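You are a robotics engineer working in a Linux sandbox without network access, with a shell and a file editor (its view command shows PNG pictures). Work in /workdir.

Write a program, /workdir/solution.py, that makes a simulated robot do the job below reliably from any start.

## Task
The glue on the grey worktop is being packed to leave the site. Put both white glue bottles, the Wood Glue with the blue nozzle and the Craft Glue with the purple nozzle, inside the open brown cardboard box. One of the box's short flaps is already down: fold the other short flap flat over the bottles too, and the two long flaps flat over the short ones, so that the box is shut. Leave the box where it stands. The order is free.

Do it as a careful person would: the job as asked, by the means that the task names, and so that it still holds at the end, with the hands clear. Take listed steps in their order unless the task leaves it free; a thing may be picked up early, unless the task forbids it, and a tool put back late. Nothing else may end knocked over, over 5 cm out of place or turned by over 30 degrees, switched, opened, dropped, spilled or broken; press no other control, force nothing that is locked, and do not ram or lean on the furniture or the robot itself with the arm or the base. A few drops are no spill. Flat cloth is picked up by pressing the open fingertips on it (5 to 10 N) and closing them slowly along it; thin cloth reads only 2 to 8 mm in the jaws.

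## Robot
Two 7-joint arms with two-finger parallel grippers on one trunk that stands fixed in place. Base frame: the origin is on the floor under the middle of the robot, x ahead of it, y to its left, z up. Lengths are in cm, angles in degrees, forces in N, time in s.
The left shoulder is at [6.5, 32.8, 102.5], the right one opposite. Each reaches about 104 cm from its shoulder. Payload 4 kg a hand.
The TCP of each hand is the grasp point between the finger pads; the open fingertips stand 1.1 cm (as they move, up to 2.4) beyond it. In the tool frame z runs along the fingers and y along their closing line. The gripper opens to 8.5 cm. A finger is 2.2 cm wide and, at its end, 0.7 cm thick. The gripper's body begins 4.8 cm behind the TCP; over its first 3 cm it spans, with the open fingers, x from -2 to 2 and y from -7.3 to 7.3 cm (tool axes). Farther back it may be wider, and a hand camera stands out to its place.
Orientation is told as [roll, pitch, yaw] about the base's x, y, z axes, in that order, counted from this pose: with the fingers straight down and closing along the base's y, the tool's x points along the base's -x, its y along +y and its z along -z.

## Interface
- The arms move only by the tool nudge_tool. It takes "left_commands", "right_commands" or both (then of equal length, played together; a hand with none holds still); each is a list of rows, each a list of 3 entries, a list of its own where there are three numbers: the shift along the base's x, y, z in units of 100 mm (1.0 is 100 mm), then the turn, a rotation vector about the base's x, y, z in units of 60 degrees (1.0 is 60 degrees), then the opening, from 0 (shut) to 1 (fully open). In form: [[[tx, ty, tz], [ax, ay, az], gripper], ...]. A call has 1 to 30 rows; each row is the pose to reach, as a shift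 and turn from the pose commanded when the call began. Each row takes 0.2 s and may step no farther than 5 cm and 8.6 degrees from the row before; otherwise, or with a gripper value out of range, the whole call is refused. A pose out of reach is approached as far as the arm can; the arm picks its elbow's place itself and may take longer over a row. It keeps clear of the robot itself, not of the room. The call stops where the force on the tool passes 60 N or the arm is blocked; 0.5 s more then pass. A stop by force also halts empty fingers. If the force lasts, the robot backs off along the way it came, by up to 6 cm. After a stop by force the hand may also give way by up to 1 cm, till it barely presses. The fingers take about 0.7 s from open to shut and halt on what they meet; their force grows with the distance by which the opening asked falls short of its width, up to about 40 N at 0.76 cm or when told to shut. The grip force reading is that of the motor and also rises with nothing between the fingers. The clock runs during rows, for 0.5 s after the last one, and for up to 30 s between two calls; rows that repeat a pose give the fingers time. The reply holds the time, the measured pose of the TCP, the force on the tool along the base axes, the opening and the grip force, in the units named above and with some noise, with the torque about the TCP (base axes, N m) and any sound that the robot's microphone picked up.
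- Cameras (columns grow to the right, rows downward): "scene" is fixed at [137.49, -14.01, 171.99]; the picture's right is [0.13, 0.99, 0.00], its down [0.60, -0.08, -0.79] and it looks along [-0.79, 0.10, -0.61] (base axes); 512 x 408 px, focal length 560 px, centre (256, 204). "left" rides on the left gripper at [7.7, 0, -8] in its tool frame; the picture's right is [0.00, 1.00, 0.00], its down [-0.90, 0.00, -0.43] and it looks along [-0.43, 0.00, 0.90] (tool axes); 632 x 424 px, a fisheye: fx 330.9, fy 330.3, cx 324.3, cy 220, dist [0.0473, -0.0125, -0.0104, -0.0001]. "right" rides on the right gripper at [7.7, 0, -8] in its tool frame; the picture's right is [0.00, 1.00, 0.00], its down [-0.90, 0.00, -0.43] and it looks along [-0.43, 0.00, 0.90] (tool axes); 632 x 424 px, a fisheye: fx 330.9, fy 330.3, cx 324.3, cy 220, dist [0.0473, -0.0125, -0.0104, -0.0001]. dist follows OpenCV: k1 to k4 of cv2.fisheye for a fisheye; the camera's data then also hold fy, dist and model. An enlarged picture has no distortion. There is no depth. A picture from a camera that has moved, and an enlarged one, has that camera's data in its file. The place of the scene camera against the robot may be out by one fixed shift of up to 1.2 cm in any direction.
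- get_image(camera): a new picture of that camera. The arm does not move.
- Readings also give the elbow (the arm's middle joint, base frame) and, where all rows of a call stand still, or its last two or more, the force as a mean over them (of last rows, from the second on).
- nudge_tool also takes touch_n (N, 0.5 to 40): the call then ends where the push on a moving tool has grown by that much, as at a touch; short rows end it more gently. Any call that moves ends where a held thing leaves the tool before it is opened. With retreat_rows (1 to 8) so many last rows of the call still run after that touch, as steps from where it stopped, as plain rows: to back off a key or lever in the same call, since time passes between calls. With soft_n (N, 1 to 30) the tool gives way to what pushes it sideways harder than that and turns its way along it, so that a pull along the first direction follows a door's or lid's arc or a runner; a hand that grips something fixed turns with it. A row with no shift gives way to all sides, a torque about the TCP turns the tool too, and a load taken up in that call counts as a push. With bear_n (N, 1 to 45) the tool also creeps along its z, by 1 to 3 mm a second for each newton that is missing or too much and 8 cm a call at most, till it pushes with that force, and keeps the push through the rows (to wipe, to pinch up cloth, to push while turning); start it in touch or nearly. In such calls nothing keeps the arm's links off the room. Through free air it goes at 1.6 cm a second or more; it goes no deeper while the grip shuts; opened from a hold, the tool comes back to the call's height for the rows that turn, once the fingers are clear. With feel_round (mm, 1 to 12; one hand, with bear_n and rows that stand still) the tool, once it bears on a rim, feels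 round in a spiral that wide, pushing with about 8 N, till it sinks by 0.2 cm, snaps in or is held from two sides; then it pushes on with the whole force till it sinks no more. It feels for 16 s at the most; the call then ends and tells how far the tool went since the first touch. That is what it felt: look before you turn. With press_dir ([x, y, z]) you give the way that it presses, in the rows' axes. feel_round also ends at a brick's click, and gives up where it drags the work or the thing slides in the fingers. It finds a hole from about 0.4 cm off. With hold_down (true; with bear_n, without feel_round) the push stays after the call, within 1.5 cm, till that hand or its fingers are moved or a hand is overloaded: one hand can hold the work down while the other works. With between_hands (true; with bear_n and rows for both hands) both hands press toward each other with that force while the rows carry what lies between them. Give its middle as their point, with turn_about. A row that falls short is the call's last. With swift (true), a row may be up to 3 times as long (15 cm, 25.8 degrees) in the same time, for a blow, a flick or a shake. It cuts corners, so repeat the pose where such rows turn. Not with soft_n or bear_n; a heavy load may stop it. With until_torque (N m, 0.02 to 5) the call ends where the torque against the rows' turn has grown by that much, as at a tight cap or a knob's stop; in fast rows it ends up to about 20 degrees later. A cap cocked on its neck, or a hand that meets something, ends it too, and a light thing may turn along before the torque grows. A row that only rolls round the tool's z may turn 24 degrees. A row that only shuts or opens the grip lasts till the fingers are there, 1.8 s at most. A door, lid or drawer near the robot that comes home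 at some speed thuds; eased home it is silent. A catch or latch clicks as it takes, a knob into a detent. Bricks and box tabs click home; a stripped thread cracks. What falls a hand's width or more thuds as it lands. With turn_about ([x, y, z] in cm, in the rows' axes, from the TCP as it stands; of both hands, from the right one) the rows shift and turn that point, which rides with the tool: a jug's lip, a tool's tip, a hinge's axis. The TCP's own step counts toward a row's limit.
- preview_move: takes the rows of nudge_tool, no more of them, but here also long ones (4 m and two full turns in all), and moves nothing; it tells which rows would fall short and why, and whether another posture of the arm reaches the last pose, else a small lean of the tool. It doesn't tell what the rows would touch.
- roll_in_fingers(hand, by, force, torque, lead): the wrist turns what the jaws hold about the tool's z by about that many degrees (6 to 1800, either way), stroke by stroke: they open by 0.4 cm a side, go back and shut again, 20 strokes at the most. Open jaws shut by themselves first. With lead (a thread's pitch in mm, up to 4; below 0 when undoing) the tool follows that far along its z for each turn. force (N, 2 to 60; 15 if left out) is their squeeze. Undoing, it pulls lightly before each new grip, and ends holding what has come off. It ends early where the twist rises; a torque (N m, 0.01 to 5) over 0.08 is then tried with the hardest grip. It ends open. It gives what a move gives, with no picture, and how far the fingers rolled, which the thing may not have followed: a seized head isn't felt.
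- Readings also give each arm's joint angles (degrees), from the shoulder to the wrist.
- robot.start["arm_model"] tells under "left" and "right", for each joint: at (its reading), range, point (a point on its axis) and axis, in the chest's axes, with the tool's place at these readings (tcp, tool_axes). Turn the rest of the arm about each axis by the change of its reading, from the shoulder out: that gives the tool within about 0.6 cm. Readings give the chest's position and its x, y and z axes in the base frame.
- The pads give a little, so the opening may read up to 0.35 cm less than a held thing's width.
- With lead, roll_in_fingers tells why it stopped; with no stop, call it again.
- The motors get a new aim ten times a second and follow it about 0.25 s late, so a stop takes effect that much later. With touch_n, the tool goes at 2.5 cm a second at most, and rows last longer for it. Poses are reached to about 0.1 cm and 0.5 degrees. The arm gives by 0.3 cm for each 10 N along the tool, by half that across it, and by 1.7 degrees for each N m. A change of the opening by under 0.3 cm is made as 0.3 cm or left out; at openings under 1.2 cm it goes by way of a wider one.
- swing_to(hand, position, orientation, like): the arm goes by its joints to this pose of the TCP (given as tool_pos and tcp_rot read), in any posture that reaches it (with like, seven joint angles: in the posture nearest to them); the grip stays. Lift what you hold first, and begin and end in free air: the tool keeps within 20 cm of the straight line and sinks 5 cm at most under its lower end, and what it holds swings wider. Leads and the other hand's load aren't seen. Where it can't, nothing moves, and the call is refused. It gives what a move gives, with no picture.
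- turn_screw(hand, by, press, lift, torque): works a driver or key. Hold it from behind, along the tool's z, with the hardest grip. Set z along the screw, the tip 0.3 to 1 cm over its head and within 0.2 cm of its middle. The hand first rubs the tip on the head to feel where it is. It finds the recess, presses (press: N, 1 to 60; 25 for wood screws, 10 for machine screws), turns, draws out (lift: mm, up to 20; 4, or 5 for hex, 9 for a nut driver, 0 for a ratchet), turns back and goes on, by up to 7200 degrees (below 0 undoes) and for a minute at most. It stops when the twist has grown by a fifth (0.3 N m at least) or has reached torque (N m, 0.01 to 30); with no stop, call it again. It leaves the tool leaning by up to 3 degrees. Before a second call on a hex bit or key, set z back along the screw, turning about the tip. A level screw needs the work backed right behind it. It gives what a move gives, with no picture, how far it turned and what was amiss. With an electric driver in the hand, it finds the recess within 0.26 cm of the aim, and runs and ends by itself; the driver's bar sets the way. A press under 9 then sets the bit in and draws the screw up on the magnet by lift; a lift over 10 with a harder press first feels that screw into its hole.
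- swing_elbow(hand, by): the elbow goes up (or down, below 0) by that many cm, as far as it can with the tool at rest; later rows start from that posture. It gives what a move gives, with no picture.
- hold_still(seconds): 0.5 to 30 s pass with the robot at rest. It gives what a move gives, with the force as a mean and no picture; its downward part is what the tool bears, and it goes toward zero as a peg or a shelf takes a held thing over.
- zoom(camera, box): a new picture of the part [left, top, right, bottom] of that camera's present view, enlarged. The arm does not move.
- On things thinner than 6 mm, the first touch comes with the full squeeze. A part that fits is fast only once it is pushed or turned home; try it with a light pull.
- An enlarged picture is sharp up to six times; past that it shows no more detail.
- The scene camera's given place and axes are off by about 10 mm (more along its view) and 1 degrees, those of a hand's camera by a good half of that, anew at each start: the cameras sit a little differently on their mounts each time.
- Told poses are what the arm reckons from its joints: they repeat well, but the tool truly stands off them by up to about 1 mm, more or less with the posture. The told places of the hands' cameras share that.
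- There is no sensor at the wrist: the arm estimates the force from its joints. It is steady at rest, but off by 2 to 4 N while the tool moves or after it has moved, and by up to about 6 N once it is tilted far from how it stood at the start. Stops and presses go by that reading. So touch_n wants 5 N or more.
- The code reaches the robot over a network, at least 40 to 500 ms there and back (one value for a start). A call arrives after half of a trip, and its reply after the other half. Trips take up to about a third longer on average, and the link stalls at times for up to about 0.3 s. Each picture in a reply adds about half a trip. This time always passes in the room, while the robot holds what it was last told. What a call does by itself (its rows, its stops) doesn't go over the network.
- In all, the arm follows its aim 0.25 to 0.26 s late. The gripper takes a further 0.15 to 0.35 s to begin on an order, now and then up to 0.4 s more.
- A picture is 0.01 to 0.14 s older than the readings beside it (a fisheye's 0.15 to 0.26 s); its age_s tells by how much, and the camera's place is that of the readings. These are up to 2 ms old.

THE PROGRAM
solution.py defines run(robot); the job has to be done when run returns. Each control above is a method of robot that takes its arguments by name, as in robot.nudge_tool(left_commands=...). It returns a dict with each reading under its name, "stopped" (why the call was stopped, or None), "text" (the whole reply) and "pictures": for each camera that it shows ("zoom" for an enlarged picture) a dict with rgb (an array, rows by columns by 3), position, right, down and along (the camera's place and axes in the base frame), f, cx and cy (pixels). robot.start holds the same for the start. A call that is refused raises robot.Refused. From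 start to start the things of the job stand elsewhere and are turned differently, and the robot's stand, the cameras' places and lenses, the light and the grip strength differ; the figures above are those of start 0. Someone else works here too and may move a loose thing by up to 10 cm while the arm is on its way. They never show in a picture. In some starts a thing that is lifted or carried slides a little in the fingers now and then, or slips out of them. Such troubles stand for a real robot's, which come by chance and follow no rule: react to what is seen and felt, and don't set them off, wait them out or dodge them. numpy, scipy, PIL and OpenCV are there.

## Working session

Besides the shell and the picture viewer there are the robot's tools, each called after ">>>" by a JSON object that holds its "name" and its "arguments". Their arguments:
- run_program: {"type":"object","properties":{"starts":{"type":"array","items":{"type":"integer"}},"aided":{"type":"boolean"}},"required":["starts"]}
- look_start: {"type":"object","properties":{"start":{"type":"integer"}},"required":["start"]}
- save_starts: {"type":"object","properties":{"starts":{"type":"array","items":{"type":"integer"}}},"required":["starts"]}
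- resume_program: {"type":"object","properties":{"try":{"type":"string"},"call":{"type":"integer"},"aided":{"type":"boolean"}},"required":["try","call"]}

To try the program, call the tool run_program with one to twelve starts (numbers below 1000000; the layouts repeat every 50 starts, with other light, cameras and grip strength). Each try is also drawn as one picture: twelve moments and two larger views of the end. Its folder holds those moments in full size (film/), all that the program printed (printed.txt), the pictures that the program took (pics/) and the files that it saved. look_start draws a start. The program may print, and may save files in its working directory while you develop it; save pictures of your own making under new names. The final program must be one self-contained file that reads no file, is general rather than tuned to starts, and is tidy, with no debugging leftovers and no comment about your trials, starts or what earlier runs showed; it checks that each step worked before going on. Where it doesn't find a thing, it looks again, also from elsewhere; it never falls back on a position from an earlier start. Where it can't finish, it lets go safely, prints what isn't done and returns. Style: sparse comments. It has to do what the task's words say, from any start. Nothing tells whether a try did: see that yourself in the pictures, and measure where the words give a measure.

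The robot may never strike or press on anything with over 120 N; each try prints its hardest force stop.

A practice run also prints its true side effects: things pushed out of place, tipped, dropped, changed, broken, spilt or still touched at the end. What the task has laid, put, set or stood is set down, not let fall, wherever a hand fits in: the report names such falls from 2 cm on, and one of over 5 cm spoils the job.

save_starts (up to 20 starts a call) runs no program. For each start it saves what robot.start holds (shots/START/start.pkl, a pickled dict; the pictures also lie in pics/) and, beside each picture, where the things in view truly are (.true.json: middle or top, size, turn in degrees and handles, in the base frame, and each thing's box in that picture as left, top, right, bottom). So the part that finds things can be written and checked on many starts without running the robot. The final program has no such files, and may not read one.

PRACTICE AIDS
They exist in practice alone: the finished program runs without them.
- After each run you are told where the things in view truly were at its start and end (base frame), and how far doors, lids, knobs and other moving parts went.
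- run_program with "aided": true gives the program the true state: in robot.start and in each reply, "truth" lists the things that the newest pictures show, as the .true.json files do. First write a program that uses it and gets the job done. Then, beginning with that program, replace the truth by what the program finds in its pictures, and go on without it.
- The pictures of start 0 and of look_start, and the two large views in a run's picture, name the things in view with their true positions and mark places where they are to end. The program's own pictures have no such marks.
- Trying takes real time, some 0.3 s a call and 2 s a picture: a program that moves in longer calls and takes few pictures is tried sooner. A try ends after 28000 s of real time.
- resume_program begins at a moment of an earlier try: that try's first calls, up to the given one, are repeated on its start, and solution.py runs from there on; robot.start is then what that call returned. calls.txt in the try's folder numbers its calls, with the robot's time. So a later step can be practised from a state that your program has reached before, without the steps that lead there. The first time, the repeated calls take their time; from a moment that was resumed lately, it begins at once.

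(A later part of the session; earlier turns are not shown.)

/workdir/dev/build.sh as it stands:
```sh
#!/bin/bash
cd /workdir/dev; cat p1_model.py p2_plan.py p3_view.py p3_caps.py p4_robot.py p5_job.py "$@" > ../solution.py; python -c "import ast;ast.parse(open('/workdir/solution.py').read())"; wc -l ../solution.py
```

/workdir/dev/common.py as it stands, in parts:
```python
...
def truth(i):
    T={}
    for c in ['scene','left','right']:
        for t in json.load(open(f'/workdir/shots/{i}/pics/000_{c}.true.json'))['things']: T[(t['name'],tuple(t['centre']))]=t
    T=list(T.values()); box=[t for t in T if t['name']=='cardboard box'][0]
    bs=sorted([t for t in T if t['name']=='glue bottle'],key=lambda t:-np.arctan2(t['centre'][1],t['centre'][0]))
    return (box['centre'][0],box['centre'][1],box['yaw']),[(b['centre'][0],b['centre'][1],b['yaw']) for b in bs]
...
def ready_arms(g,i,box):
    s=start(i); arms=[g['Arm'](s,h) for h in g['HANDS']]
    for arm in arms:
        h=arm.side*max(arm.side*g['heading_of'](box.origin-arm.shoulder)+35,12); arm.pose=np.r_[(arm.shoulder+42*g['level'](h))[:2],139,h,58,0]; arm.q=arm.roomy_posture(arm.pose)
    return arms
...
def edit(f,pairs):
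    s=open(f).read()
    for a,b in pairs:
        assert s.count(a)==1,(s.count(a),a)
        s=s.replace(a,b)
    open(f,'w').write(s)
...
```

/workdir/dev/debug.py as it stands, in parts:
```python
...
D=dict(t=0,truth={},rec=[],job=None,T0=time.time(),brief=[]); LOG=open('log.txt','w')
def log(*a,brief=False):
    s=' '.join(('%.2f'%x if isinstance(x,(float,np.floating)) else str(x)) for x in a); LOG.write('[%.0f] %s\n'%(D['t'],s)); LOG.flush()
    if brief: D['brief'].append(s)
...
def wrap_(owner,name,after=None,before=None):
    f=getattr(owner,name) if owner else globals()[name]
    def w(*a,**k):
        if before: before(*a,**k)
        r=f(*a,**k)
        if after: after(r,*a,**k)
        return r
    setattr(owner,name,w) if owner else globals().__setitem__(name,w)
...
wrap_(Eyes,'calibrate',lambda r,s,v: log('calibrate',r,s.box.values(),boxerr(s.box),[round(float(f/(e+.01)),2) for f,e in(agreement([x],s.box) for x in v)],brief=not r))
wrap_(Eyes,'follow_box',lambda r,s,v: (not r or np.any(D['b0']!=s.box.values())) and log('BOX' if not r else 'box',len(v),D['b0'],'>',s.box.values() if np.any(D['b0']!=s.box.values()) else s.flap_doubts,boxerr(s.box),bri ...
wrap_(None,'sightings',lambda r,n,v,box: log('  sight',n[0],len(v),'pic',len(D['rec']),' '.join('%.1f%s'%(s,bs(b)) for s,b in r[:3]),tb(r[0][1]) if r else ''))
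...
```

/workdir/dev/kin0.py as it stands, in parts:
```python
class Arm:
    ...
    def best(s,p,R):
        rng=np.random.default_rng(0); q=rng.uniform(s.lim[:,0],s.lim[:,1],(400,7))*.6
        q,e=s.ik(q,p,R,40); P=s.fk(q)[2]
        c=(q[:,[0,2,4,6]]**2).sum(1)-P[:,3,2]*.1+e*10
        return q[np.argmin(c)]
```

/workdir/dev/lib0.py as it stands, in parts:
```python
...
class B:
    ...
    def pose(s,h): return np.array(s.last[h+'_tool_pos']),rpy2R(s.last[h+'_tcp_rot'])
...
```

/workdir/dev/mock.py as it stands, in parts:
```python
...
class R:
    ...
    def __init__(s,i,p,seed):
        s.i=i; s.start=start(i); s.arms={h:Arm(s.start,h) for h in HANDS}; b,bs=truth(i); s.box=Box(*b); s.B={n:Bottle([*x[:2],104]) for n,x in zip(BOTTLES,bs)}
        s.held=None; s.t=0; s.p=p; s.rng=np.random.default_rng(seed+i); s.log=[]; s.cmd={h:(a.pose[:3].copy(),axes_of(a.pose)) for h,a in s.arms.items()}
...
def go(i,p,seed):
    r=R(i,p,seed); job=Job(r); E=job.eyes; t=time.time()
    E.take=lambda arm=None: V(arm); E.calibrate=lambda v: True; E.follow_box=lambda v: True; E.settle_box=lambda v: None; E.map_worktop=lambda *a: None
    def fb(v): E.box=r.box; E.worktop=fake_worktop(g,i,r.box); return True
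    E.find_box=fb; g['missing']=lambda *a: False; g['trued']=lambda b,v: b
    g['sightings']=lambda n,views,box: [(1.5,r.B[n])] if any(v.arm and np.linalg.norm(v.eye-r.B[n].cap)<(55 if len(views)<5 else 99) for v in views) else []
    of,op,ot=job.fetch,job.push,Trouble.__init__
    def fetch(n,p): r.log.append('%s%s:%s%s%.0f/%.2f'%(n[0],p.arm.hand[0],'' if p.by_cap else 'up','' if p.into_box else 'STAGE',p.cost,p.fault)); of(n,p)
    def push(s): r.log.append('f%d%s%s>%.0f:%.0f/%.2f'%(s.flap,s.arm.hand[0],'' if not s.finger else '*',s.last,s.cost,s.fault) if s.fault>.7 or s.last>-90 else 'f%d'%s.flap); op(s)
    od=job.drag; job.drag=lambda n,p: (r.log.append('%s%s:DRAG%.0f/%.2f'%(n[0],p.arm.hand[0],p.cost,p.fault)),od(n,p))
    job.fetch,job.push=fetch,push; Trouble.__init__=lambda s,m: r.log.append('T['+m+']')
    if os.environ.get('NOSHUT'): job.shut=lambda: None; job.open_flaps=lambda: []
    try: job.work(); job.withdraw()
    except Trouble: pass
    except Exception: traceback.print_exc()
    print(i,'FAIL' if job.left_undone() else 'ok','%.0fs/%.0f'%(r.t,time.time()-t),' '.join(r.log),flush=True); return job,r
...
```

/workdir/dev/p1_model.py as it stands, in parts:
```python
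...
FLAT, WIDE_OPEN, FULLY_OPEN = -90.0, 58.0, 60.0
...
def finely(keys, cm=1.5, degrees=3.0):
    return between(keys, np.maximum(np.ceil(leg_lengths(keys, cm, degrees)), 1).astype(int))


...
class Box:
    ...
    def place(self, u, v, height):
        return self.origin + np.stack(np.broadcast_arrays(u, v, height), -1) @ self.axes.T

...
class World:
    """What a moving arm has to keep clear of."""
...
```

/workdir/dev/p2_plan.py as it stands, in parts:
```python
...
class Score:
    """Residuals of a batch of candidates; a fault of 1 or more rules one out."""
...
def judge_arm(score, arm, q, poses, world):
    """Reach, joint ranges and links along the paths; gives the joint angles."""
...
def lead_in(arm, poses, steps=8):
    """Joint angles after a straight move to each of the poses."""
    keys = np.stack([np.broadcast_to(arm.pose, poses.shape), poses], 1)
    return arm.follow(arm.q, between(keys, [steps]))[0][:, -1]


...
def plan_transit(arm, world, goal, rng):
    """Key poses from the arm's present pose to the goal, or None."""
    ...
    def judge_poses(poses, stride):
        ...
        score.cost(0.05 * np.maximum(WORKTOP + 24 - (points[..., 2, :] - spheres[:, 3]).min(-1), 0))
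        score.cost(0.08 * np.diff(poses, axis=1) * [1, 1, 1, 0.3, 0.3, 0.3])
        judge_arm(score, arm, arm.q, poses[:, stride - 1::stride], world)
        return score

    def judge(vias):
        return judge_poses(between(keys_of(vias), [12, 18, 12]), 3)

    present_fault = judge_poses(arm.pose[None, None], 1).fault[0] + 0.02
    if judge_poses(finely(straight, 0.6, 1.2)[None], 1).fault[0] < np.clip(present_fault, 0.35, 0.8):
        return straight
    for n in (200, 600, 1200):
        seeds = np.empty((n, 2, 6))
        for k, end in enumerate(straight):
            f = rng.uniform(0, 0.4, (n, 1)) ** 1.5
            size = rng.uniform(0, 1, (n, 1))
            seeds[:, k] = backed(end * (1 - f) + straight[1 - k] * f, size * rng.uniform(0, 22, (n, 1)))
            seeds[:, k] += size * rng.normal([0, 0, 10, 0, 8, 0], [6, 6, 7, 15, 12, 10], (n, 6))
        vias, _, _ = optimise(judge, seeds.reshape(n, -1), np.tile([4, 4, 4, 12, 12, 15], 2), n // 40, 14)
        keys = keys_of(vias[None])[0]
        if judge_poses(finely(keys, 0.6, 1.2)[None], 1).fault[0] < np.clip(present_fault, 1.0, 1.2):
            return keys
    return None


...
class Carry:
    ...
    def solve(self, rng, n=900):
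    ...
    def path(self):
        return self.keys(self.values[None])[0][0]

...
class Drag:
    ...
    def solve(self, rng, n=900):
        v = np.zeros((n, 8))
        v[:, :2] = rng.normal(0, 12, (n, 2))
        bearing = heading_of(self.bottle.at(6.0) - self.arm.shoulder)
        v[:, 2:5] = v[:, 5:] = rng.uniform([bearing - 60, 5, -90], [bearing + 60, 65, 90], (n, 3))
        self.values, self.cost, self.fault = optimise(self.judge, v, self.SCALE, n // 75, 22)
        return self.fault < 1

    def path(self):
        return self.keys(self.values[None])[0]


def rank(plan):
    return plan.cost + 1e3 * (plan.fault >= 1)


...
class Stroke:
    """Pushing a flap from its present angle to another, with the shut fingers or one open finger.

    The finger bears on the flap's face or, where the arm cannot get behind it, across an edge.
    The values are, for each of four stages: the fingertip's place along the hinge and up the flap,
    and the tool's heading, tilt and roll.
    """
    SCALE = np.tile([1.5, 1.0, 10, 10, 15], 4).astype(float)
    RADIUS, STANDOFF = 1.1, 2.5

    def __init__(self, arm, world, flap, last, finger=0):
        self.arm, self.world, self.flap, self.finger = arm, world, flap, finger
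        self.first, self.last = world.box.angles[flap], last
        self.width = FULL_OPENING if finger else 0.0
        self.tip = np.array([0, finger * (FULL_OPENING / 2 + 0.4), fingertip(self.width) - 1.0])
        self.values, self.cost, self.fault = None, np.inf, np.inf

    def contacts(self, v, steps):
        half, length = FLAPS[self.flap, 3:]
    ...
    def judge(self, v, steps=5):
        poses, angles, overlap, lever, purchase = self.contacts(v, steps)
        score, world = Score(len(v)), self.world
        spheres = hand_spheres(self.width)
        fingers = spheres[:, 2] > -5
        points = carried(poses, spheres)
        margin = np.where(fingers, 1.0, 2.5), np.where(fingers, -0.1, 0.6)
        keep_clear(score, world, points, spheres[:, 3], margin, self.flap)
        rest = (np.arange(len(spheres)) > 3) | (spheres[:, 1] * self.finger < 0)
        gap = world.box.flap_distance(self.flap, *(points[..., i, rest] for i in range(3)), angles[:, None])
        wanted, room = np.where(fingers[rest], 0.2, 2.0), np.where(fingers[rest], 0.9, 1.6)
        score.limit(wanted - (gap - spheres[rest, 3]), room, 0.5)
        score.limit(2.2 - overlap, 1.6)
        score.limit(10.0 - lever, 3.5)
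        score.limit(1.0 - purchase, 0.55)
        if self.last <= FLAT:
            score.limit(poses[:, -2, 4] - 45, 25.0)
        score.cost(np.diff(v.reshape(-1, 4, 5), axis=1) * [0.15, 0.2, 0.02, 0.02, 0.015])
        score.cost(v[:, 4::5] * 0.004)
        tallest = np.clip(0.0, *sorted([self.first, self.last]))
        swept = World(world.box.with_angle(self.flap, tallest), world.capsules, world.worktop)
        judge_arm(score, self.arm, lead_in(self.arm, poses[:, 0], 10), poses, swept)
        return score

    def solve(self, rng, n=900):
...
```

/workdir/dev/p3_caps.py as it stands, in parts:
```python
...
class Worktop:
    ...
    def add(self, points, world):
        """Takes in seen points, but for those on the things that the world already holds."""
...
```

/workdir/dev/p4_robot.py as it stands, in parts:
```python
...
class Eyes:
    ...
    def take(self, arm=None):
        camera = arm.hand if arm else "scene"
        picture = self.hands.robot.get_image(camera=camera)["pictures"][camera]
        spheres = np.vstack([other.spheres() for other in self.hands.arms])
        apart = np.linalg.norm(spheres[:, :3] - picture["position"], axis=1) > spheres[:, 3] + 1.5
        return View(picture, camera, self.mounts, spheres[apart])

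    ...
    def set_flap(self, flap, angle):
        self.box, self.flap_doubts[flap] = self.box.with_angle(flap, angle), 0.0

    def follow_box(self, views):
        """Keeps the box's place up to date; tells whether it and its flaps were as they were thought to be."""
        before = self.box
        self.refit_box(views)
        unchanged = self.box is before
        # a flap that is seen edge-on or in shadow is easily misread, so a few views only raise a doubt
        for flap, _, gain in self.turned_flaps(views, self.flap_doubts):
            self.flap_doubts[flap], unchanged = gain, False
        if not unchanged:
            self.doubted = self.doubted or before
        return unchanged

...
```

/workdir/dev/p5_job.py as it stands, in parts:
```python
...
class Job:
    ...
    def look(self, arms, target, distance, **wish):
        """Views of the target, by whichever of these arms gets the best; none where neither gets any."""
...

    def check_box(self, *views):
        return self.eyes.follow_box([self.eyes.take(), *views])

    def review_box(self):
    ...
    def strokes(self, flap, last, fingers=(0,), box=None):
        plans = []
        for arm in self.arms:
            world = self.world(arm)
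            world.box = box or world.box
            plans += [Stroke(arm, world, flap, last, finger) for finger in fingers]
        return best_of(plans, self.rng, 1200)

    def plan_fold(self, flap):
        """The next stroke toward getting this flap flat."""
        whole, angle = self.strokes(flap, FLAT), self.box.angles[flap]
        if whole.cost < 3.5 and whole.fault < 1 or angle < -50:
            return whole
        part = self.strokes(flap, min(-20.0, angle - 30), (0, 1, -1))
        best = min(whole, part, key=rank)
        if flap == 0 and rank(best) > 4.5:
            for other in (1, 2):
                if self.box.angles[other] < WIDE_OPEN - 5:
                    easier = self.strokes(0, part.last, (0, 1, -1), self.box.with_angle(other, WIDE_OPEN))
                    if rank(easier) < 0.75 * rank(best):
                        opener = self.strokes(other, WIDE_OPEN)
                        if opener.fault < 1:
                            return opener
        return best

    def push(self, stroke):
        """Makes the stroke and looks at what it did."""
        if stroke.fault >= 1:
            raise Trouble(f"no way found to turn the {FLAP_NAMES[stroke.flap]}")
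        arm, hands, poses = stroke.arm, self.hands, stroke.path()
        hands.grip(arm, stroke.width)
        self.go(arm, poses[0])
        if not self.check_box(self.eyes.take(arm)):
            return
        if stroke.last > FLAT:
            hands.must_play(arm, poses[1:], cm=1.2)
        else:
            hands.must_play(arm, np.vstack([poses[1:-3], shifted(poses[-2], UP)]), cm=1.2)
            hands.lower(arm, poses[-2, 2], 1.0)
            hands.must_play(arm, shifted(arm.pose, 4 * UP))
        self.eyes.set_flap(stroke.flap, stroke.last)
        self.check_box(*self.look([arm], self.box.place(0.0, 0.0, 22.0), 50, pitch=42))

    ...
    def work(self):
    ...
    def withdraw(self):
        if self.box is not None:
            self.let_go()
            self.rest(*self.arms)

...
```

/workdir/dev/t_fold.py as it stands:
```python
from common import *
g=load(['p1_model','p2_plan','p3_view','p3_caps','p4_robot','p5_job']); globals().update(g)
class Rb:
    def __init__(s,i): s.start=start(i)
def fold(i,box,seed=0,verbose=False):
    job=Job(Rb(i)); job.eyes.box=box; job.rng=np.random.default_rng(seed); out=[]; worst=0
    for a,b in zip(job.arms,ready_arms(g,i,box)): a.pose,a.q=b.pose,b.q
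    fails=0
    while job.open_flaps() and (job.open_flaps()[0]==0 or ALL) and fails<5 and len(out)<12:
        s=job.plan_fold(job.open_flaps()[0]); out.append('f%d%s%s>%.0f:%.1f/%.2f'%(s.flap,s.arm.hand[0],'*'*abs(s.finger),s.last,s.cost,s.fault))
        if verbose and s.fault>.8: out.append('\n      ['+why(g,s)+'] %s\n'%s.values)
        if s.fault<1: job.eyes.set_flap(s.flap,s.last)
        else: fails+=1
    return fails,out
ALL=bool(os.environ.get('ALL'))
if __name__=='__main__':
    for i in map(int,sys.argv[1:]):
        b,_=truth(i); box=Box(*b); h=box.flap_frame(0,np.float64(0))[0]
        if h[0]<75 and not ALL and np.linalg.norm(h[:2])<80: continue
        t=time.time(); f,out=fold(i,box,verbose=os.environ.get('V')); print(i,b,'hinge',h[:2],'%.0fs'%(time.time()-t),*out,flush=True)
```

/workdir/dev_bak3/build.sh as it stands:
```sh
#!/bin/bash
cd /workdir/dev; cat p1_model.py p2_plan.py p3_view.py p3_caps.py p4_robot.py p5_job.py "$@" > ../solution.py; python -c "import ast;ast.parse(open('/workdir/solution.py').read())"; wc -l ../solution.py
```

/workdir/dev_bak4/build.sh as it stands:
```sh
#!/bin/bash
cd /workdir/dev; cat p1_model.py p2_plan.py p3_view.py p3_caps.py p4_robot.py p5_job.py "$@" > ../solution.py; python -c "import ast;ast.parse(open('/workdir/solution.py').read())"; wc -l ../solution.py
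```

```bash
cd /workdir/dev; python - <<'EOF'
from common import *
edit('p2_plan.py',[("""    present_fault = judge_poses(arm.pose[None, None], 1).fault[0] + 0.02
    if judge_poses(finely(straight, 0.6, 1.2)[None], 1).fault[0] < np.clip(present_fault, 0.35, 0.8):
        return straight
""","""    present_fault = judge_poses(arm.pose[None, None], 1).fault[0] + 0.02
    if judge_poses(finely(straight, 0.6, 1.2)[None], 1).fault[0] < np.clip(present_fault, 0.35, 0.8):
        return straight
    arrival = Score(1)
    judge_arm(arrival, arm, lead_in(arm, goal[None]), goal[None, None], world)
    allowed = np.clip(max(present_fault, arrival.fault[0] + 0.02), 1.0, 1.2)
"""),
("fault[0] < np.clip(present_fault, 1.0, 1.2):","fault[0] < allowed:"),
("""    RADIUS, STANDOFF = 1.1, 2.5
""","""    RADIUS, STANDOFF = 1.1, 2.5
    LEEWAY = 1.25  # flaps give way, so the limits need not be kept as strictly as elsewhere
"""),
("""poses[:, 0], 10), poses, swept)
""","""poses[:, 0], 10), poses, swept)
        score.fault /= self.LEEWAY
""")])
edit('p5_job.py',[("if rank(easier) < 0.75 * rank(best):","if best.fault >= 1 or rank(easier) < 0.75 * rank(best):")])
edit('mock.py',[("b,bs=truth(i); s.box=Box(*b);","b,bs=truth(i); s.box=Box(*(eval(os.environ['BOX']) if 'BOX' in os.environ else b));"),
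("    try: job.work(); job.withdraw()\n","    if os.environ.get('NOPACK'): job.pack=lambda: None; job.packed=lambda n: True; job.rng=np.random.default_rng(seed)\n    try: job.work(); job.withdraw()\n")])
EOF
./build.sh; export NOPACK=1
( for s in 0 1 2 3; do S=$s python mock.py 0 6 2; done > /tmp/a.txt 2>&1 &
for b in 72,13,0 73,6,0 72,20,0 74,13,0 73,20,-10 74,0,2; do echo -n "$b: "; BOX=$b python mock.py 0 6; done > /tmp/b.txt 2>&1; wait ); cat /tmp/a.txt /tmp/b.txt
```

```text
2151 ../solution.py
6 ok 180s/34 f1r>58:0/0.00 f0l*>-20:36/0.82 f0 f2 f1
2 ok 183s/35 f1r>58:0/0.00 f0l*>-20:26/0.77 f0 f2 f1
6 ok 182s/41 f1r>58:0/0.00 f0l*>-20:35/0.83 f0 f2 f1
2 ok 178s/39 f1r>58:0/0.00 f0l*>-20:27/0.77 f0 f2 f1
6 ok 182s/62 f1r>58:0/0.00 f0l*>-20:37/0.81 T[left arm: no clear way] f0l*>-20:36/0.81 T[left arm: no clear way] f0l*>-20:35/0.82 f0 f2 f1
2 ok 182s/32 f1r>58:0/0.00 f0l*>-20:27/0.77 f0 f2 f1
6 ok 177s/45 f1r>58:0/0.00 f0l*>-20:35/0.82 T[left arm: no clear way] f0l*>-20:36/0.82 f0 f2 f1
2 ok 182s/34 f1r>58:0/0.00 f0l*>-20:26/0.76 f0 f2 f1
72,13,0: 6 ok 178s/31 f1r>58:0/0.00 f0l*>-20:45/0.85 f0 f2 f1
73,6,0: 6 ok 182s/33 f1r>58:0/0.00 f0l*>-20:48/0.82 f0 f2 f1
72,20,0: 6 ok 183s/37 f1r>58:0/0.00 f0l*>-20:71/0.88 f0 f2 f1
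74,13,0: 6 ok 181s/37 f1r>58:0/0.00 f0l*>-20:106/0.98 f0 f2 f1
73,20,-10: 6 ok 211s/41 f1l>58:0/0.00 f2l>58:0/0.00 f0r*>-20:29/0.89 f0 f2 f1
74,0,2: 6 ok 180s/32 f1r>58:0/0.00 f0l*>-20:45/0.81 f0 f1 f2
```

```bash
cd /workdir/dev; cat > t_tr.py <<'EOF'
from t_fold import *
box=Box(*eval(sys.argv[1]),(30,58,45,-90)); arm=ready_arms(g,6,box)[0]; W=World(box)
S=g['Score']; old=S.limit; out=[]
def lim(s,e,room,w=1.):
    x=np.maximum(e/room,0); f=sys._getframe(1); nm=f.f_code.co_name; ln=f.f_lineno
    if nm=='keep_clear': ln='%d<%d'%(ln,f.f_back.f_lineno)
    if len(x)==1 and x.max()>.93 and (x.shape[1]>60 or x.shape[1]==1): out.append('%s:%s %.2f@%s/%d'%(nm[:6],ln,x.max(),tuple(int(k) for k in np.unravel_index(x.argmax(),x.shape)[1:]),x.shape[1]))
    old(s,e,room,w)
for seed in range(6):
    rng=np.random.default_rng(seed); s=Stroke(arm,W,0,-20.,-1); s.solve(rng,1200); arm.width=8.5; S.limit=lim; out.clear()
    k=plan_transit(arm,W,s.path()[0],rng); S.limit=old; print('%.2f'%s.fault,k is not None,*out[-6:],sep=' | ')
EOF
python t_tr.py 70.9,13.6,-1 > /tmp/a.txt & python t_tr.py 73,13,0 > /tmp/b.txt; wait; cat /tmp/a.txt; echo; cat /tmp/b.txt
```

```text
0.82 | True | keep_c:69<127 0.99@(93, 9)/97 | keep_c:69<97 1.04@(96, 2)/97 | keep_c:69<97 1.01@(0, 2)/1 | keep_c:69<97 1.03@(104, 2)/105
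0.83 | False | keep_c:69<127 0.94@(94, 9)/98 | keep_c:69<97 1.05@(97, 2)/98 | keep_c:69<97 1.02@(0, 2)/1 | keep_c:69<97 1.05@(101, 2)/102 | keep_c:69<97 1.05@(101, 2)/102 | keep_c:69<97 1.05@(102, 2)/103
0.82 | True | keep_c:69<127 1.02@(90, 7)/97 | keep_c:69<97 1.03@(96, 2)/97 | keep_c:69<97 1.01@(0, 2)/1 | keep_c:69<97 1.02@(104, 2)/105
0.83 | True | keep_c:69<127 0.99@(93, 9)/97 | keep_c:69<97 1.05@(96, 2)/97 | keep_c:69<97 1.02@(0, 2)/1 | keep_c:69<97 1.04@(103, 2)/104
0.81 | False | keep_c:69<127 0.98@(93, 9)/97 | keep_c:69<97 1.03@(96, 2)/97 | keep_c:69<97 1.01@(0, 2)/1 | keep_c:69<97 1.03@(102, 2)/103 | keep_c:69<97 1.03@(103, 2)/104 | keep_c:69<97 1.03@(102, 2)/103
0.83 | True | keep_c:69<127 0.99@(93, 9)/97 | keep_c:69<97 1.05@(96, 2)/97 | keep_c:69<97 1.02@(0, 2)/1 | keep_c:69<97 1.04@(103, 2)/104

0.92 | False | keep_c:69<127 0.99@(94, 7)/100 | keep_c:69<97 1.18@(99, 2)/100 | keep_c:69<97 1.14@(0, 2)/1 | keep_c:69<97 1.21@(104, 2)/105 | keep_c:69<97 1.21@(103, 2)/104 | keep_c:69<97 1.21@(104, 2)/105
0.92 | False | keep_c:69<97 1.18@(99, 2)/100 | keep_c:69<97 1.14@(0, 2)/1 | keep_c:69<97 1.23@(101, 2)/102 | keep_c:69<97 1.17@(103, 2)/104 | keep_c:69<97 1.36@(124, 3)/125
0.92 | False | keep_c:69<127 1.04@(94, 7)/100 | keep_c:69<97 1.17@(99, 2)/100 | keep_c:69<97 1.13@(0, 2)/1 | keep_c:69<97 1.20@(104, 2)/105 | keep_c:69<97 1.32@(116, 3)/117 | keep_c:69<97 1.20@(104, 2)/105
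0.92 | False | keep_c:69<127 0.96@(94, 7)/100 | keep_c:69<97 1.18@(99, 2)/100 | keep_c:69<97 1.14@(0, 2)/1 | keep_c:69<97 1.22@(103, 2)/104 | keep_c:69<97 1.22@(103, 2)/104 | keep_c:69<97 1.22@(103, 2)/104
0.92 | False | keep_c:69<127 0.95@(94, 7)/100 | keep_c:69<97 1.16@(99, 2)/100 | keep_c:69<97 1.12@(0, 2)/1 | keep_c:69<97 1.20@(102, 2)/103 | keep_c:69<97 1.20@(101, 2)/102 | keep_c:69<97 1.20@(101, 2)/102
0.92 | False | keep_c:69<127 0.95@(94, 7)/100 | keep_c:69<97 1.18@(99, 2)/100 | keep_c:69<97 1.14@(0, 2)/1 | keep_c:69<97 1.21@(101, 2)/102 | keep_c:69<97 1.21@(102, 2)/103 | keep_c:69<97 1.21@(101, 2)/102
```

```bash
cd /workdir/dev; python - <<'EOF'
from common import *
edit('p2_plan.py',[("""    arrival = Score(1)
    judge_arm(arrival, arm, lead_in(arm, goal[None]), goal[None, None], world)
    allowed = np.clip(max(present_fault, arrival.fault[0] + 0.02), 1.0, 1.2)
""","""    ways = []
"""),
("""        if judge_poses(finely(keys, 0.6, 1.2)[None], 1).fault[0] < allowed:
            return keys
    return None
""","""        ways.append((judge_poses(finely(keys, 0.6, 1.2)[None], 1).fault[0], keys))
        if ways[-1][0] < np.clip(present_fault, 1.0, 1.3):
            return keys
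    # a goal that is tight itself cannot be reached with the usual margins
    arrival = Score(1)
    judge_arm(arrival, arm, lead_in(arm, goal[None]), goal[None, None], world)
    fault, keys = min(ways, key=lambda way: way[0])
    return keys if fault < min(arrival.fault[0] + 0.15, 1.3) else None
""")])
EOF
./build.sh; export NOPACK=1
( for s in 0 1 2 3; do S=$s python mock.py 0 6; S=$s BOX=73,13,0 python mock.py 0 6; done > /tmp/a.txt 2>&1 &
for b in 72,13,0 73,6,0 72,20,0 74,13,0 73,20,-10 74,0,2 71,24,0; do echo -n "$b: "; S=5 BOX=$b python mock.py 0 6; done > /tmp/b.txt 2>&1; wait ); cat /tmp/a.txt /tmp/b.txt
```

```text
2154 ../solution.py
6 ok 178s/35 f1r>58:0/0.00 f0l*>-20:36/0.82 f0 f2 f1
6 ok 181s/38 f1r>58:0/0.00 f0l*>-20:68/0.91 f0 f2 f1
6 ok 180s/37 f1r>58:0/0.00 f0l*>-20:35/0.83 f0 f2 f1
6 ok 181s/35 f1r>58:0/0.00 f0l*>-20:68/0.92 f0 f2 f1
6 ok 177s/35 f1r>58:0/0.00 f0l*>-20:37/0.81 f0 f2 f1
6 ok 184s/37 f1r>58:0/0.00 f0l*>-20:68/0.92 f0 f2 f1
6 ok 178s/34 f1r>58:0/0.00 f0l*>-20:35/0.82 f0 f2 f1
6 ok 181s/34 f1r>58:0/0.00 f0l*>-20:70/0.92 f0 f2 f1
72,13,0: 6 ok 182s/38 f1r>58:0/0.00 f0l*>-20:43/0.86 f0 f2 f1
73,6,0: 6 ok 182s/36 f1r>58:0/0.00 f0l*>-20:48/0.82 f0 f2 f1
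72,20,0: 6 ok 185s/36 f1r>58:0/0.00 f0l*>-20:74/0.91 f0 f2 f1
74,13,0: 6 ok 182s/35 f1r>58:0/0.00 f0l*>-20:104/0.97 f0 f2 f1
73,20,-10: 6 ok 211s/40 f1l>58:0/0.01 f2l>58:0/0.00 f0r*>-20:29/0.90 f0 f2 f1
74,0,2: 6 ok 181s/37 f1r>58:0/0.01 f0l*>-20:44/0.80 f0 f1 f2
71,24,0: 6 ok 181s/34 f1l>58:0/0.00 f0l*>-20:69/0.89 f0 f2 f1
```

```bash
cd /workdir/dev; cat > knock.py <<'EOF'

# dev only: turns a flap without telling the job, and leaves out one stroke, to practise the recovery
KD=set(); _pk=Job.pack; _push=Job.push
def pack(s):
    _push(s,s.strokes(0,-35.,(0,1,-1))); s.eyes.set_flap(0,30.); s.eyes.doubted=None; log('KNOCKED',brief=True); _pk(s)
def push(s,stroke):
    if stroke.flap and stroke.last<=FLAT and not KD:
        KD.add(1); log('SKIPPED',stroke.flap,brief=True); s.eyes.set_flap(stroke.flap,FLAT)
        s.check_box(*s.look([stroke.arm],s.box.place(0.,0.,22.),50,pitch=42)); return
    _push(s,stroke)
Job.pack,Job.push=pack,push
EOF
./build.sh debug.py
```

```text
2229 ../solution.py
```

>>> {"name": "run_program", "arguments": {"starts": [1556,1565,1516,1506,1552], "aided": true}}

```text
start 1556: the program ran to its end; ended at 556 s after 226 calls; force stops 0; side effects: none; picture: runs/035_start1556/film.png
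truly, at the start (base frame, cm): glue bottle middle [58.4, 57.3, 98.7], turned 60.0 degrees; cardboard box middle [70.9, 13.6, 101.3], turned -1.0 degrees; glue bottle middle [61.3, -13.1, 98.7], turned -164.0 degrees; cardboard box right flap middle [93.0, 13.0, 118.7], turned to 30.1 degrees (shut -90.0, open 60.0); cardboard box back flap middle [71.4, 32.1, 118.0], turned to 45.2 degrees (shut -90.0, open 60.0); cardboard box front flap middle [70.4, -4.9, 118.0], turned to 45.2 degrees (shut -90.0, open 60.0)
truly, at the end (base frame, cm): cardboard box middle [71.1, 13.3, 101.3], turned -2.0 degrees; cardboard box right flap middle [82.9, 12.9, 112.7], turned to -90.0 degrees (shut -90.0, open 60.0); cardboard box back flap middle [71.3, 20.2, 113.2], turned to -90.0 degrees (shut -90.0, open 60.0); cardboard box front flap middle [70.8, 6.5, 113.2], turned to -90.0 degrees (shut -90.0, open 60.0); cardboard box left flap middle [59.2, 13.8, 112.7], turned to -90.0 degrees (shut -90.0, open 60.0)
truly, parts that move: cardboard box right flap turns from -90 (shut) to 60 (open) degrees: 30.1 at the start, -90 to 47 on the way, -90 at the end; cardboard box back flap turns from -90 (shut) to 60 (open) degrees: 45.2 at the start, -90 to 60 on the way, -90 at the end; cardboard box front flap turns from -90 (shut) to 60 (open) degrees: 45.2 at the start, -90 to 45.6 on the way, -90 at the end; cardboard box left flap turns from -90 (shut) to 60 (open) degrees: -90 at the start, -90 to -90 on the way, -90 at the end; cordless brad nailer safety nose slides from 0 (shut) to 8 (open) mm: -0 at the start, -0 to -0 on the way, -0 at the end; cordless glue gun trigger slides from 0 (shut) to 16 (open) mm: -0 at the start, -0 to -0 on the way, -0 at the end; cordless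 glue gun switch slides from 0 (shut) to 12 (open) mm: 0 at the start, 0 to 0 on the way, 0 at the end; sealant gun trigger slides from 0 (shut) to 28 (open) mm: -0 at the start, -0 to -0 on the way, -0 at the end
Both bottles are in the box and it is shut.
556s/1779s BOX 1 [ 71.1  13.6  -1.6  29.7  44.7  45.3 -90. ] > [18.8  0.   0. ] true [70.9, 13.6] -1.0 [30.1, 45.2, 45.2, -90.0] | settled [ 71.1  13.6  -1.6  29.7  44.7  45.3 -90. ] false alarms 1 | Wl:3/0.34 | Cl:5/0.70 | f1r>58:0.00 | f0l*>-20:0.85 | BOX 2 [ 71.1  13.6  -1.6  29.7  58.   45.3 -90. ] > [52.2  0.   0. ] true [70.9, 13.6] -2.0 [34.8, 60.0, 45.4, -90.0] | settled [ 71.1  13.6  -1.6  37.5  58.   45.3 -90. ] false alarms 1 | f0l*>-20:0.88 | BOX 2 [ 71.1  13.6  -1.6  37.5  58.   45.3 -90. ] > [20.7  0.   0. ] true [70.9, 13.6] -2.0 [42.0, 60.0, 45.4, -90.0] | settled [ 71.1  13.6  -1.6  42.5  58.   45.3 -90. ] false alarms 1 | f0l*>-20:0.90 | f0l>-90:0.45 | f2r>-90:0.04 | f1l>-90:0.11

start 1565: the program ran to its end; ended at 510 s after 228 calls; force stops 0; side effects: none; picture: runs/035_start1565/film.png
truly, at the start (base frame, cm): glue bottle middle [59.2, 57.7, 98.7], turned -81.0 degrees; cardboard box middle [67.1, 11.9, 101.3], turned 110.0 degrees; glue bottle middle [56.1, -18.7, 98.7], turned 13.0 degrees; cardboard box right flap middle [59.4, 32.7, 118.7], turned to 30.1 degrees (shut -90.0, open 60.0); cardboard box back flap middle [49.7, 5.5, 118.0], turned to 45.2 degrees (shut -90.0, open 60.0); cardboard box front flap middle [84.5, 18.3, 118.0], turned to 45.2 degrees (shut -90.0, open 60.0)
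truly, at the end (base frame, cm): cardboard box middle [67.1, 11.9, 101.3], turned 110.0 degrees; cardboard box right flap middle [63.0, 23.0, 112.7], turned to -90.0 degrees (shut -90.0, open 60.0); cardboard box back flap middle [60.6, 9.5, 113.2], turned to -90.0 degrees (shut -90.0, open 60.0); cardboard box front flap middle [73.6, 14.3, 113.2], turned to -90.0 degrees (shut -90.0, open 60.0)
truly, parts that move: cardboard box right flap turns from -90 (shut) to 60 (open) degrees: 30.1 at the start, -90 to 30.1 on the way, -90 at the end; cardboard box back flap turns from -90 (shut) to 60 (open) degrees: 45.2 at the start, -90 to 45.4 on the way, -90 at the end; cardboard box front flap turns from -90 (shut) to 60 (open) degrees: 45.2 at the start, -90 to 45.6 on the way, -90 at the end; cardboard box left flap turns from -90 (shut) to 60 (open) degrees: -90 at the start, -90 to -90 on the way, -90 at the end; cordless brad nailer safety nose slides from 0 (shut) to 8 (open) mm: -0 at the start, -0 to -0 on the way, -0 at the end; cordless glue gun trigger slides from 0 (shut) to 16 (open) mm: -0 at the start, -0 to -0 on the way, -0 at the end; sealant gun rod slides from 0 (shut) to 135 (open) mm: 0 at the start, 0 to 0 on the way, 0 at the end; cordless brad nailer trigger slides from 0 (shut) to 7 (open) mm: -0 at the start, -0 to -0 on the way, -0 at the end
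Both bottles are in the box and it is shut.
510s/1638s BOX 1 [ 67.2  12.  110.3  29.8  45.4  44.6 -90. ] > [20.4  0.   0. ] true [67.1, 11.9] 110.0 [30.1, 45.2, 45.2] | settled [ 67.2  12.  110.3  29.8  45.4  44.6 -90. ] false alarms 1 | Wl:3/0.35 | Cr:2/0.21 | STOP stopped in row 3 (right hand): the held thing left the tool; the commanded pose is now the measured one call 99 | TROUBLE the Craft Glue was gripped badly call 100 | GONE C [ 56.1 -18.8 106.7] pic 42 | FALL C [-25  21   3] | Cr:2/0.21 | STOP stopped in row 4 (right hand): the held thing left the tool; the commanded pose is now the measured one call 126 | FALL C [-27  18   6] | Cr:2/0.21 | STOP stopped in row 3 (right hand): the held thing left the tool; the commanded pose is now the measured one call 146 | TROUBLE the Craft Glue was gripped badly call 147 | GONE C [ 56.7 -18.9 106.6] pic 63 | FALL C [-25  21   3] | Cr:2/0.21 | f0l>-90:0.00 | f1r>-90:0.06 | f2l>-90:0.50

start 1516: the program ran to its end; ended at 387 s after 173 calls; force stops 0; side effects: none; picture: runs/035_start1516/film.png
truly, at the start (base frame, cm): glue bottle middle [89.5, 29.9, 98.7], turned 159.0 degrees; cardboard box middle [68.3, 8.6, 101.3], turned 88.0 degrees; glue bottle middle [84.3, -40.4, 98.7], turned 100.0 degrees; cardboard box right flap middle [69.0, 30.7, 118.7], turned to 30.1 degrees (shut -90.0, open 60.0); cardboard box back flap middle [49.8, 9.2, 118.0], turned to 45.2 degrees (shut -90.0, open 60.0); cardboard box front flap middle [86.8, 8.0, 118.0], turned to 45.2 degrees (shut -90.0, open 60.0); cardboard box left flap middle [67.9, -3.2, 112.7], turned to -90.0 degrees (shut -90.0, open 60.0)
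truly, at the end (base frame, cm): glue bottle middle [75.2, 7.5, 99.3], turned 118.0 degrees; cardboard box middle [68.3, 8.6, 101.3], turned 88.0 degrees; cardboard box right flap middle [68.7, 20.4, 112.7], turned to -90.0 degrees (shut -90.0, open 60.0); cardboard box back flap middle [61.4, 8.8, 113.2], turned to -90.0 degrees (shut -90.0, open 60.0); cardboard box front flap middle [75.2, 8.4, 113.2], turned to -90.0 degrees (shut -90.0, open 60.0)
truly, parts that move: cardboard box right flap turns from -90 (shut) to 60 (open) degrees: 30.1 at the start, -90 to 30.1 on the way, -90 at the end; cardboard box back flap turns from -90 (shut) to 60 (open) degrees: 45.2 at the start, -90 to 45.5 on the way, -90 at the end; cardboard box front flap turns from -90 (shut) to 60 (open) degrees: 45.2 at the start, -90 to 45.6 on the way, -90 at the end; cardboard box left flap turns from -90 (shut) to 60 (open) degrees: -90 at the start, -90 to -90 on the way, -90 at the end; cordless brad nailer safety nose slides from 0 (shut) to 8 (open) mm: -0 at the start, -0 to -0 on the way, -0 at the end; cordless glue gun trigger slides from 0 (shut) to 16 (open) mm: -0 at the start, -0 to -0 on the way, -0 at the end; cordless glue gun switch slides from 0 (shut) to 12 (open) mm: 0 at the start, 0 to 0 on the way, 0 at the end; sealant gun trigger slides from 0 (shut) to 28 (open) mm: -0 at the start, -0 to -0 on the way, -0 at the end
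Both bottles are in the box and it is shut.
387s/1261s Wl-STAGE:1/0.70 | Wl:3/0.41 | Cr:2/0.33 | f0l>-90:0.02 | f1r>-90:0.01 | f2r>-90:0.55

start 1506: the program ran to its end; ended at 506 s after 186 calls; force stops 0; side effects: none; picture: runs/035_start1506/film.png
truly, at the start (base frame, cm): glue bottle middle [58.4, 57.3, 98.7], turned 60.0 degrees; cardboard box middle [70.9, 13.6, 101.3], turned -1.0 degrees; glue bottle middle [61.3, -13.1, 98.7], turned -164.0 degrees; cardboard box right flap middle [93.0, 13.0, 118.7], turned to 30.1 degrees (shut -90.0, open 60.0); cardboard box back flap middle [71.4, 32.1, 118.0], turned to 45.2 degrees (shut -90.0, open 60.0); cardboard box front flap middle [70.4, -4.9, 118.0], turned to 45.2 degrees (shut -90.0, open 60.0)
truly, at the end (base frame, cm): cardboard box middle [71.0, 13.5, 101.3], turned -2.0 degrees; cardboard box right flap middle [82.8, 13.1, 112.7], turned to -90.0 degrees (shut -90.0, open 60.0); cardboard box back flap middle [71.2, 20.4, 113.2], turned to -90.0 degrees (shut -90.0, open 60.0); cardboard box front flap middle [70.7, 6.6, 113.2], turned to -90.0 degrees (shut -90.0, open 60.0); cardboard box left flap middle [59.1, 13.9, 112.7], turned to -90.0 degrees (shut -90.0, open 60.0)
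truly, parts that move: cardboard box right flap turns from -90 (shut) to 60 (open) degrees: 30.1 at the start, -90 to 34.3 on the way, -90 at the end; cardboard box back flap turns from -90 (shut) to 60 (open) degrees: 45.2 at the start, -90 to 60 on the way, -90 at the end; cardboard box front flap turns from -90 (shut) to 60 (open) degrees: 45.2 at the start, -90 to 45.7 on the way, -90 at the end; cardboard box left flap turns from -90 (shut) to 60 (open) degrees: -90 at the start, -90 to -90 on the way, -90 at the end; cordless brad nailer safety nose slides from 0 (shut) to 8 (open) mm: -0 at the start, -0 to -0 on the way, -0 at the end; cordless glue gun trigger slides from 0 (shut) to 16 (open) mm: -0 at the start, -0 to -0 on the way, -0 at the end; cordless glue gun switch slides from 0 (shut) to 12 (open) mm: 0 at the start, 0 to 0 on the way, 0 at the end; sealant gun trigger slides from 0 (shut) to 28 (open) mm: -0 at the start, -0 to -0 on the way, -0 at the end
Both bottles are in the box and it is shut.
506s/1591s Wl:3/0.31 | Cr:5/0.72 | f1r>58:0.01 | f0l*>-20:0.85 | f0l>-90:0.38 | BOX 2 [ 71.   13.6  -1.4 -20.   58.   45.2 -90. ] > [12.6  0.   0. ] true [71.0, 13.5] -2.0 [-16.7, 60.0, 45.5, -90.0] | settled [ 71.   13.6  -1.4 -20.   58.   45.2 -90. ] false alarms 1 | f0l>-90:0.39 | f2r>-90:0.04 | f1l>-90:0.13

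start 1552: the program ran to its end; ended at 757 s after 304 calls; force stops 0; side effects: none; picture: runs/035_start1552/film.png
truly, at the start (base frame, cm): glue bottle middle [60.0, 45.9, 98.7], turned 145.0 degrees; cardboard box middle [70.5, 12.0, 101.3], turned -1.0 degrees; glue bottle middle [90.0, -37.0, 98.7], turned 49.0 degrees; cardboard box right flap middle [92.6, 11.5, 118.7], turned to 30.1 degrees (shut -90.0, open 60.0); cardboard box back flap middle [70.9, 30.5, 118.0], turned to 45.2 degrees (shut -90.0, open 60.0); cardboard box front flap middle [70.1, -6.5, 118.0], turned to 45.2 degrees (shut -90.0, open 60.0)
truly, at the end (base frame, cm): cardboard box middle [70.5, 11.9, 101.3], turned -1.0 degrees; cardboard box right flap middle [82.4, 11.6, 112.7], turned to -90.0 degrees (shut -90.0, open 60.0); cardboard box back flap middle [70.7, 18.8, 113.2], turned to -90.0 degrees (shut -90.0, open 60.0); cardboard box front flap middle [70.4, 5.0, 113.2], turned to -90.0 degrees (shut -90.0, open 60.0); cardboard box left flap middle [58.7, 12.2, 112.7], turned to -90.0 degrees (shut -90.0, open 60.0)
truly, parts that move: cardboard box right flap turns from -90 (shut) to 60 (open) degrees: 30.1 at the start, -90 to 32.1 on the way, -90 at the end; cardboard box back flap turns from -90 (shut) to 60 (open) degrees: 45.2 at the start, -90 to 60 on the way, -90 at the end; cardboard box front flap turns from -90 (shut) to 60 (open) degrees: 45.2 at the start, -90 to 45.7 on the way, -90 at the end; cardboard box left flap turns from -90 (shut) to 60 (open) degrees: -90 at the start, -90 to -90 on the way, -90 at the end; cordless brad nailer safety nose slides from 0 (shut) to 8 (open) mm: -0 at the start, -0 to -0 on the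 way, -0 at the end; cordless glue gun trigger slides from 0 (shut) to 16 (open) mm: -0 at the start, -0 to -0 on the way, -0 at the end; cordless glue gun switch slides from 0 (shut) to 12 (open) mm: 0 at the start, 0 to 0 on the way, 0 at the end; sealant gun trigger slides from 0 (shut) to 28 (open) mm: -0 at the start, -0 to -0 on the way, -0 at the end
Both bottles are in the box and it is shut.
757s/2535s Wl:3/0.30 | Cr:4/0.70 | STOP stopped in row 15 (right hand): the held thing left the tool; the commanded pose is now the measured one call 87 | FALL C [  4 -30  33] | located Craft Glue True [88.2 -5.3 92.6][65 76  0] | Cr-DRAG:1/0.11 | SHORT [ 63.1 -18.9  94.3  44.9  28.7   4.4] [ 63.1 -18.8  99.   44.7  28.3   4.5] [  5.3  29.5   1.5  94.8 -32.2  37.7  58.9] | located Craft Glue True [77.1 -9.9 92. ][59 80  0] | Cr-DRAG:0/0.00 | located Craft Glue True [ 66.2 -13.   92.4][60 80  0] | Cr-up-STAGE:1/0.46 | GONE C [ 66.3 -13.   92.3][60 80  0] pic 70 | located Craft Glue True [ 66.4 -18.8  92.5][64 77  0] | Cr-up-STAGE:1/0.02 | Cl:4/0.52 | STOP stopped in row 11 (left hand): the held thing left the tool; the commanded pose is now the measured one call 204 | FALL C [ -5 -36  12] | Cl:3/0.51 | f1r>58:0.00 | f0l*>-20:0.75 | f0l>-90:0.38 | f2r>-90:0.03 | f1l>-90:0.13
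```

```bash
cd /workdir/dev; python - <<'EOF'
from common import *
edit('p4_robot.py',[("def follow_box(self, views):","def follow_box(self, views, touched=None):"),
("""            self.flap_doubts[flap], unchanged = gain, False
""","""            if flap != touched:
                self.flap_doubts[flap], unchanged = gain, False
""")])
edit('p5_job.py',[("""    def check_box(self, *views):
        return self.eyes.follow_box([self.eyes.take(), *views])
""","""    def check_box(self, *views, touched=None):
        return self.eyes.follow_box([self.eyes.take(), *views], touched)
"""),
("""        if not self.check_box(self.eyes.take(arm)):
            return
        if stroke.last""","""        if not self.check_box(self.eyes.take(arm), touched=stroke.flap):
            return
        if stroke.last""")])
edit('debug.py',[("wrap_(Eyes,'follow_box',lambda r,s,v:","wrap_(Eyes,'follow_box',lambda r,s,v,t=None:"),("lambda s,v: D.__setitem__('b0'","lambda s,v,t=None: D.__setitem__('b0'")])
edit('mock.py',[("E.follow_box=lambda v: True","E.follow_box=lambda v,t=None: True")])
EOF
./build.sh debug.py knock.py
```

```text
2241 ../solution.py
```

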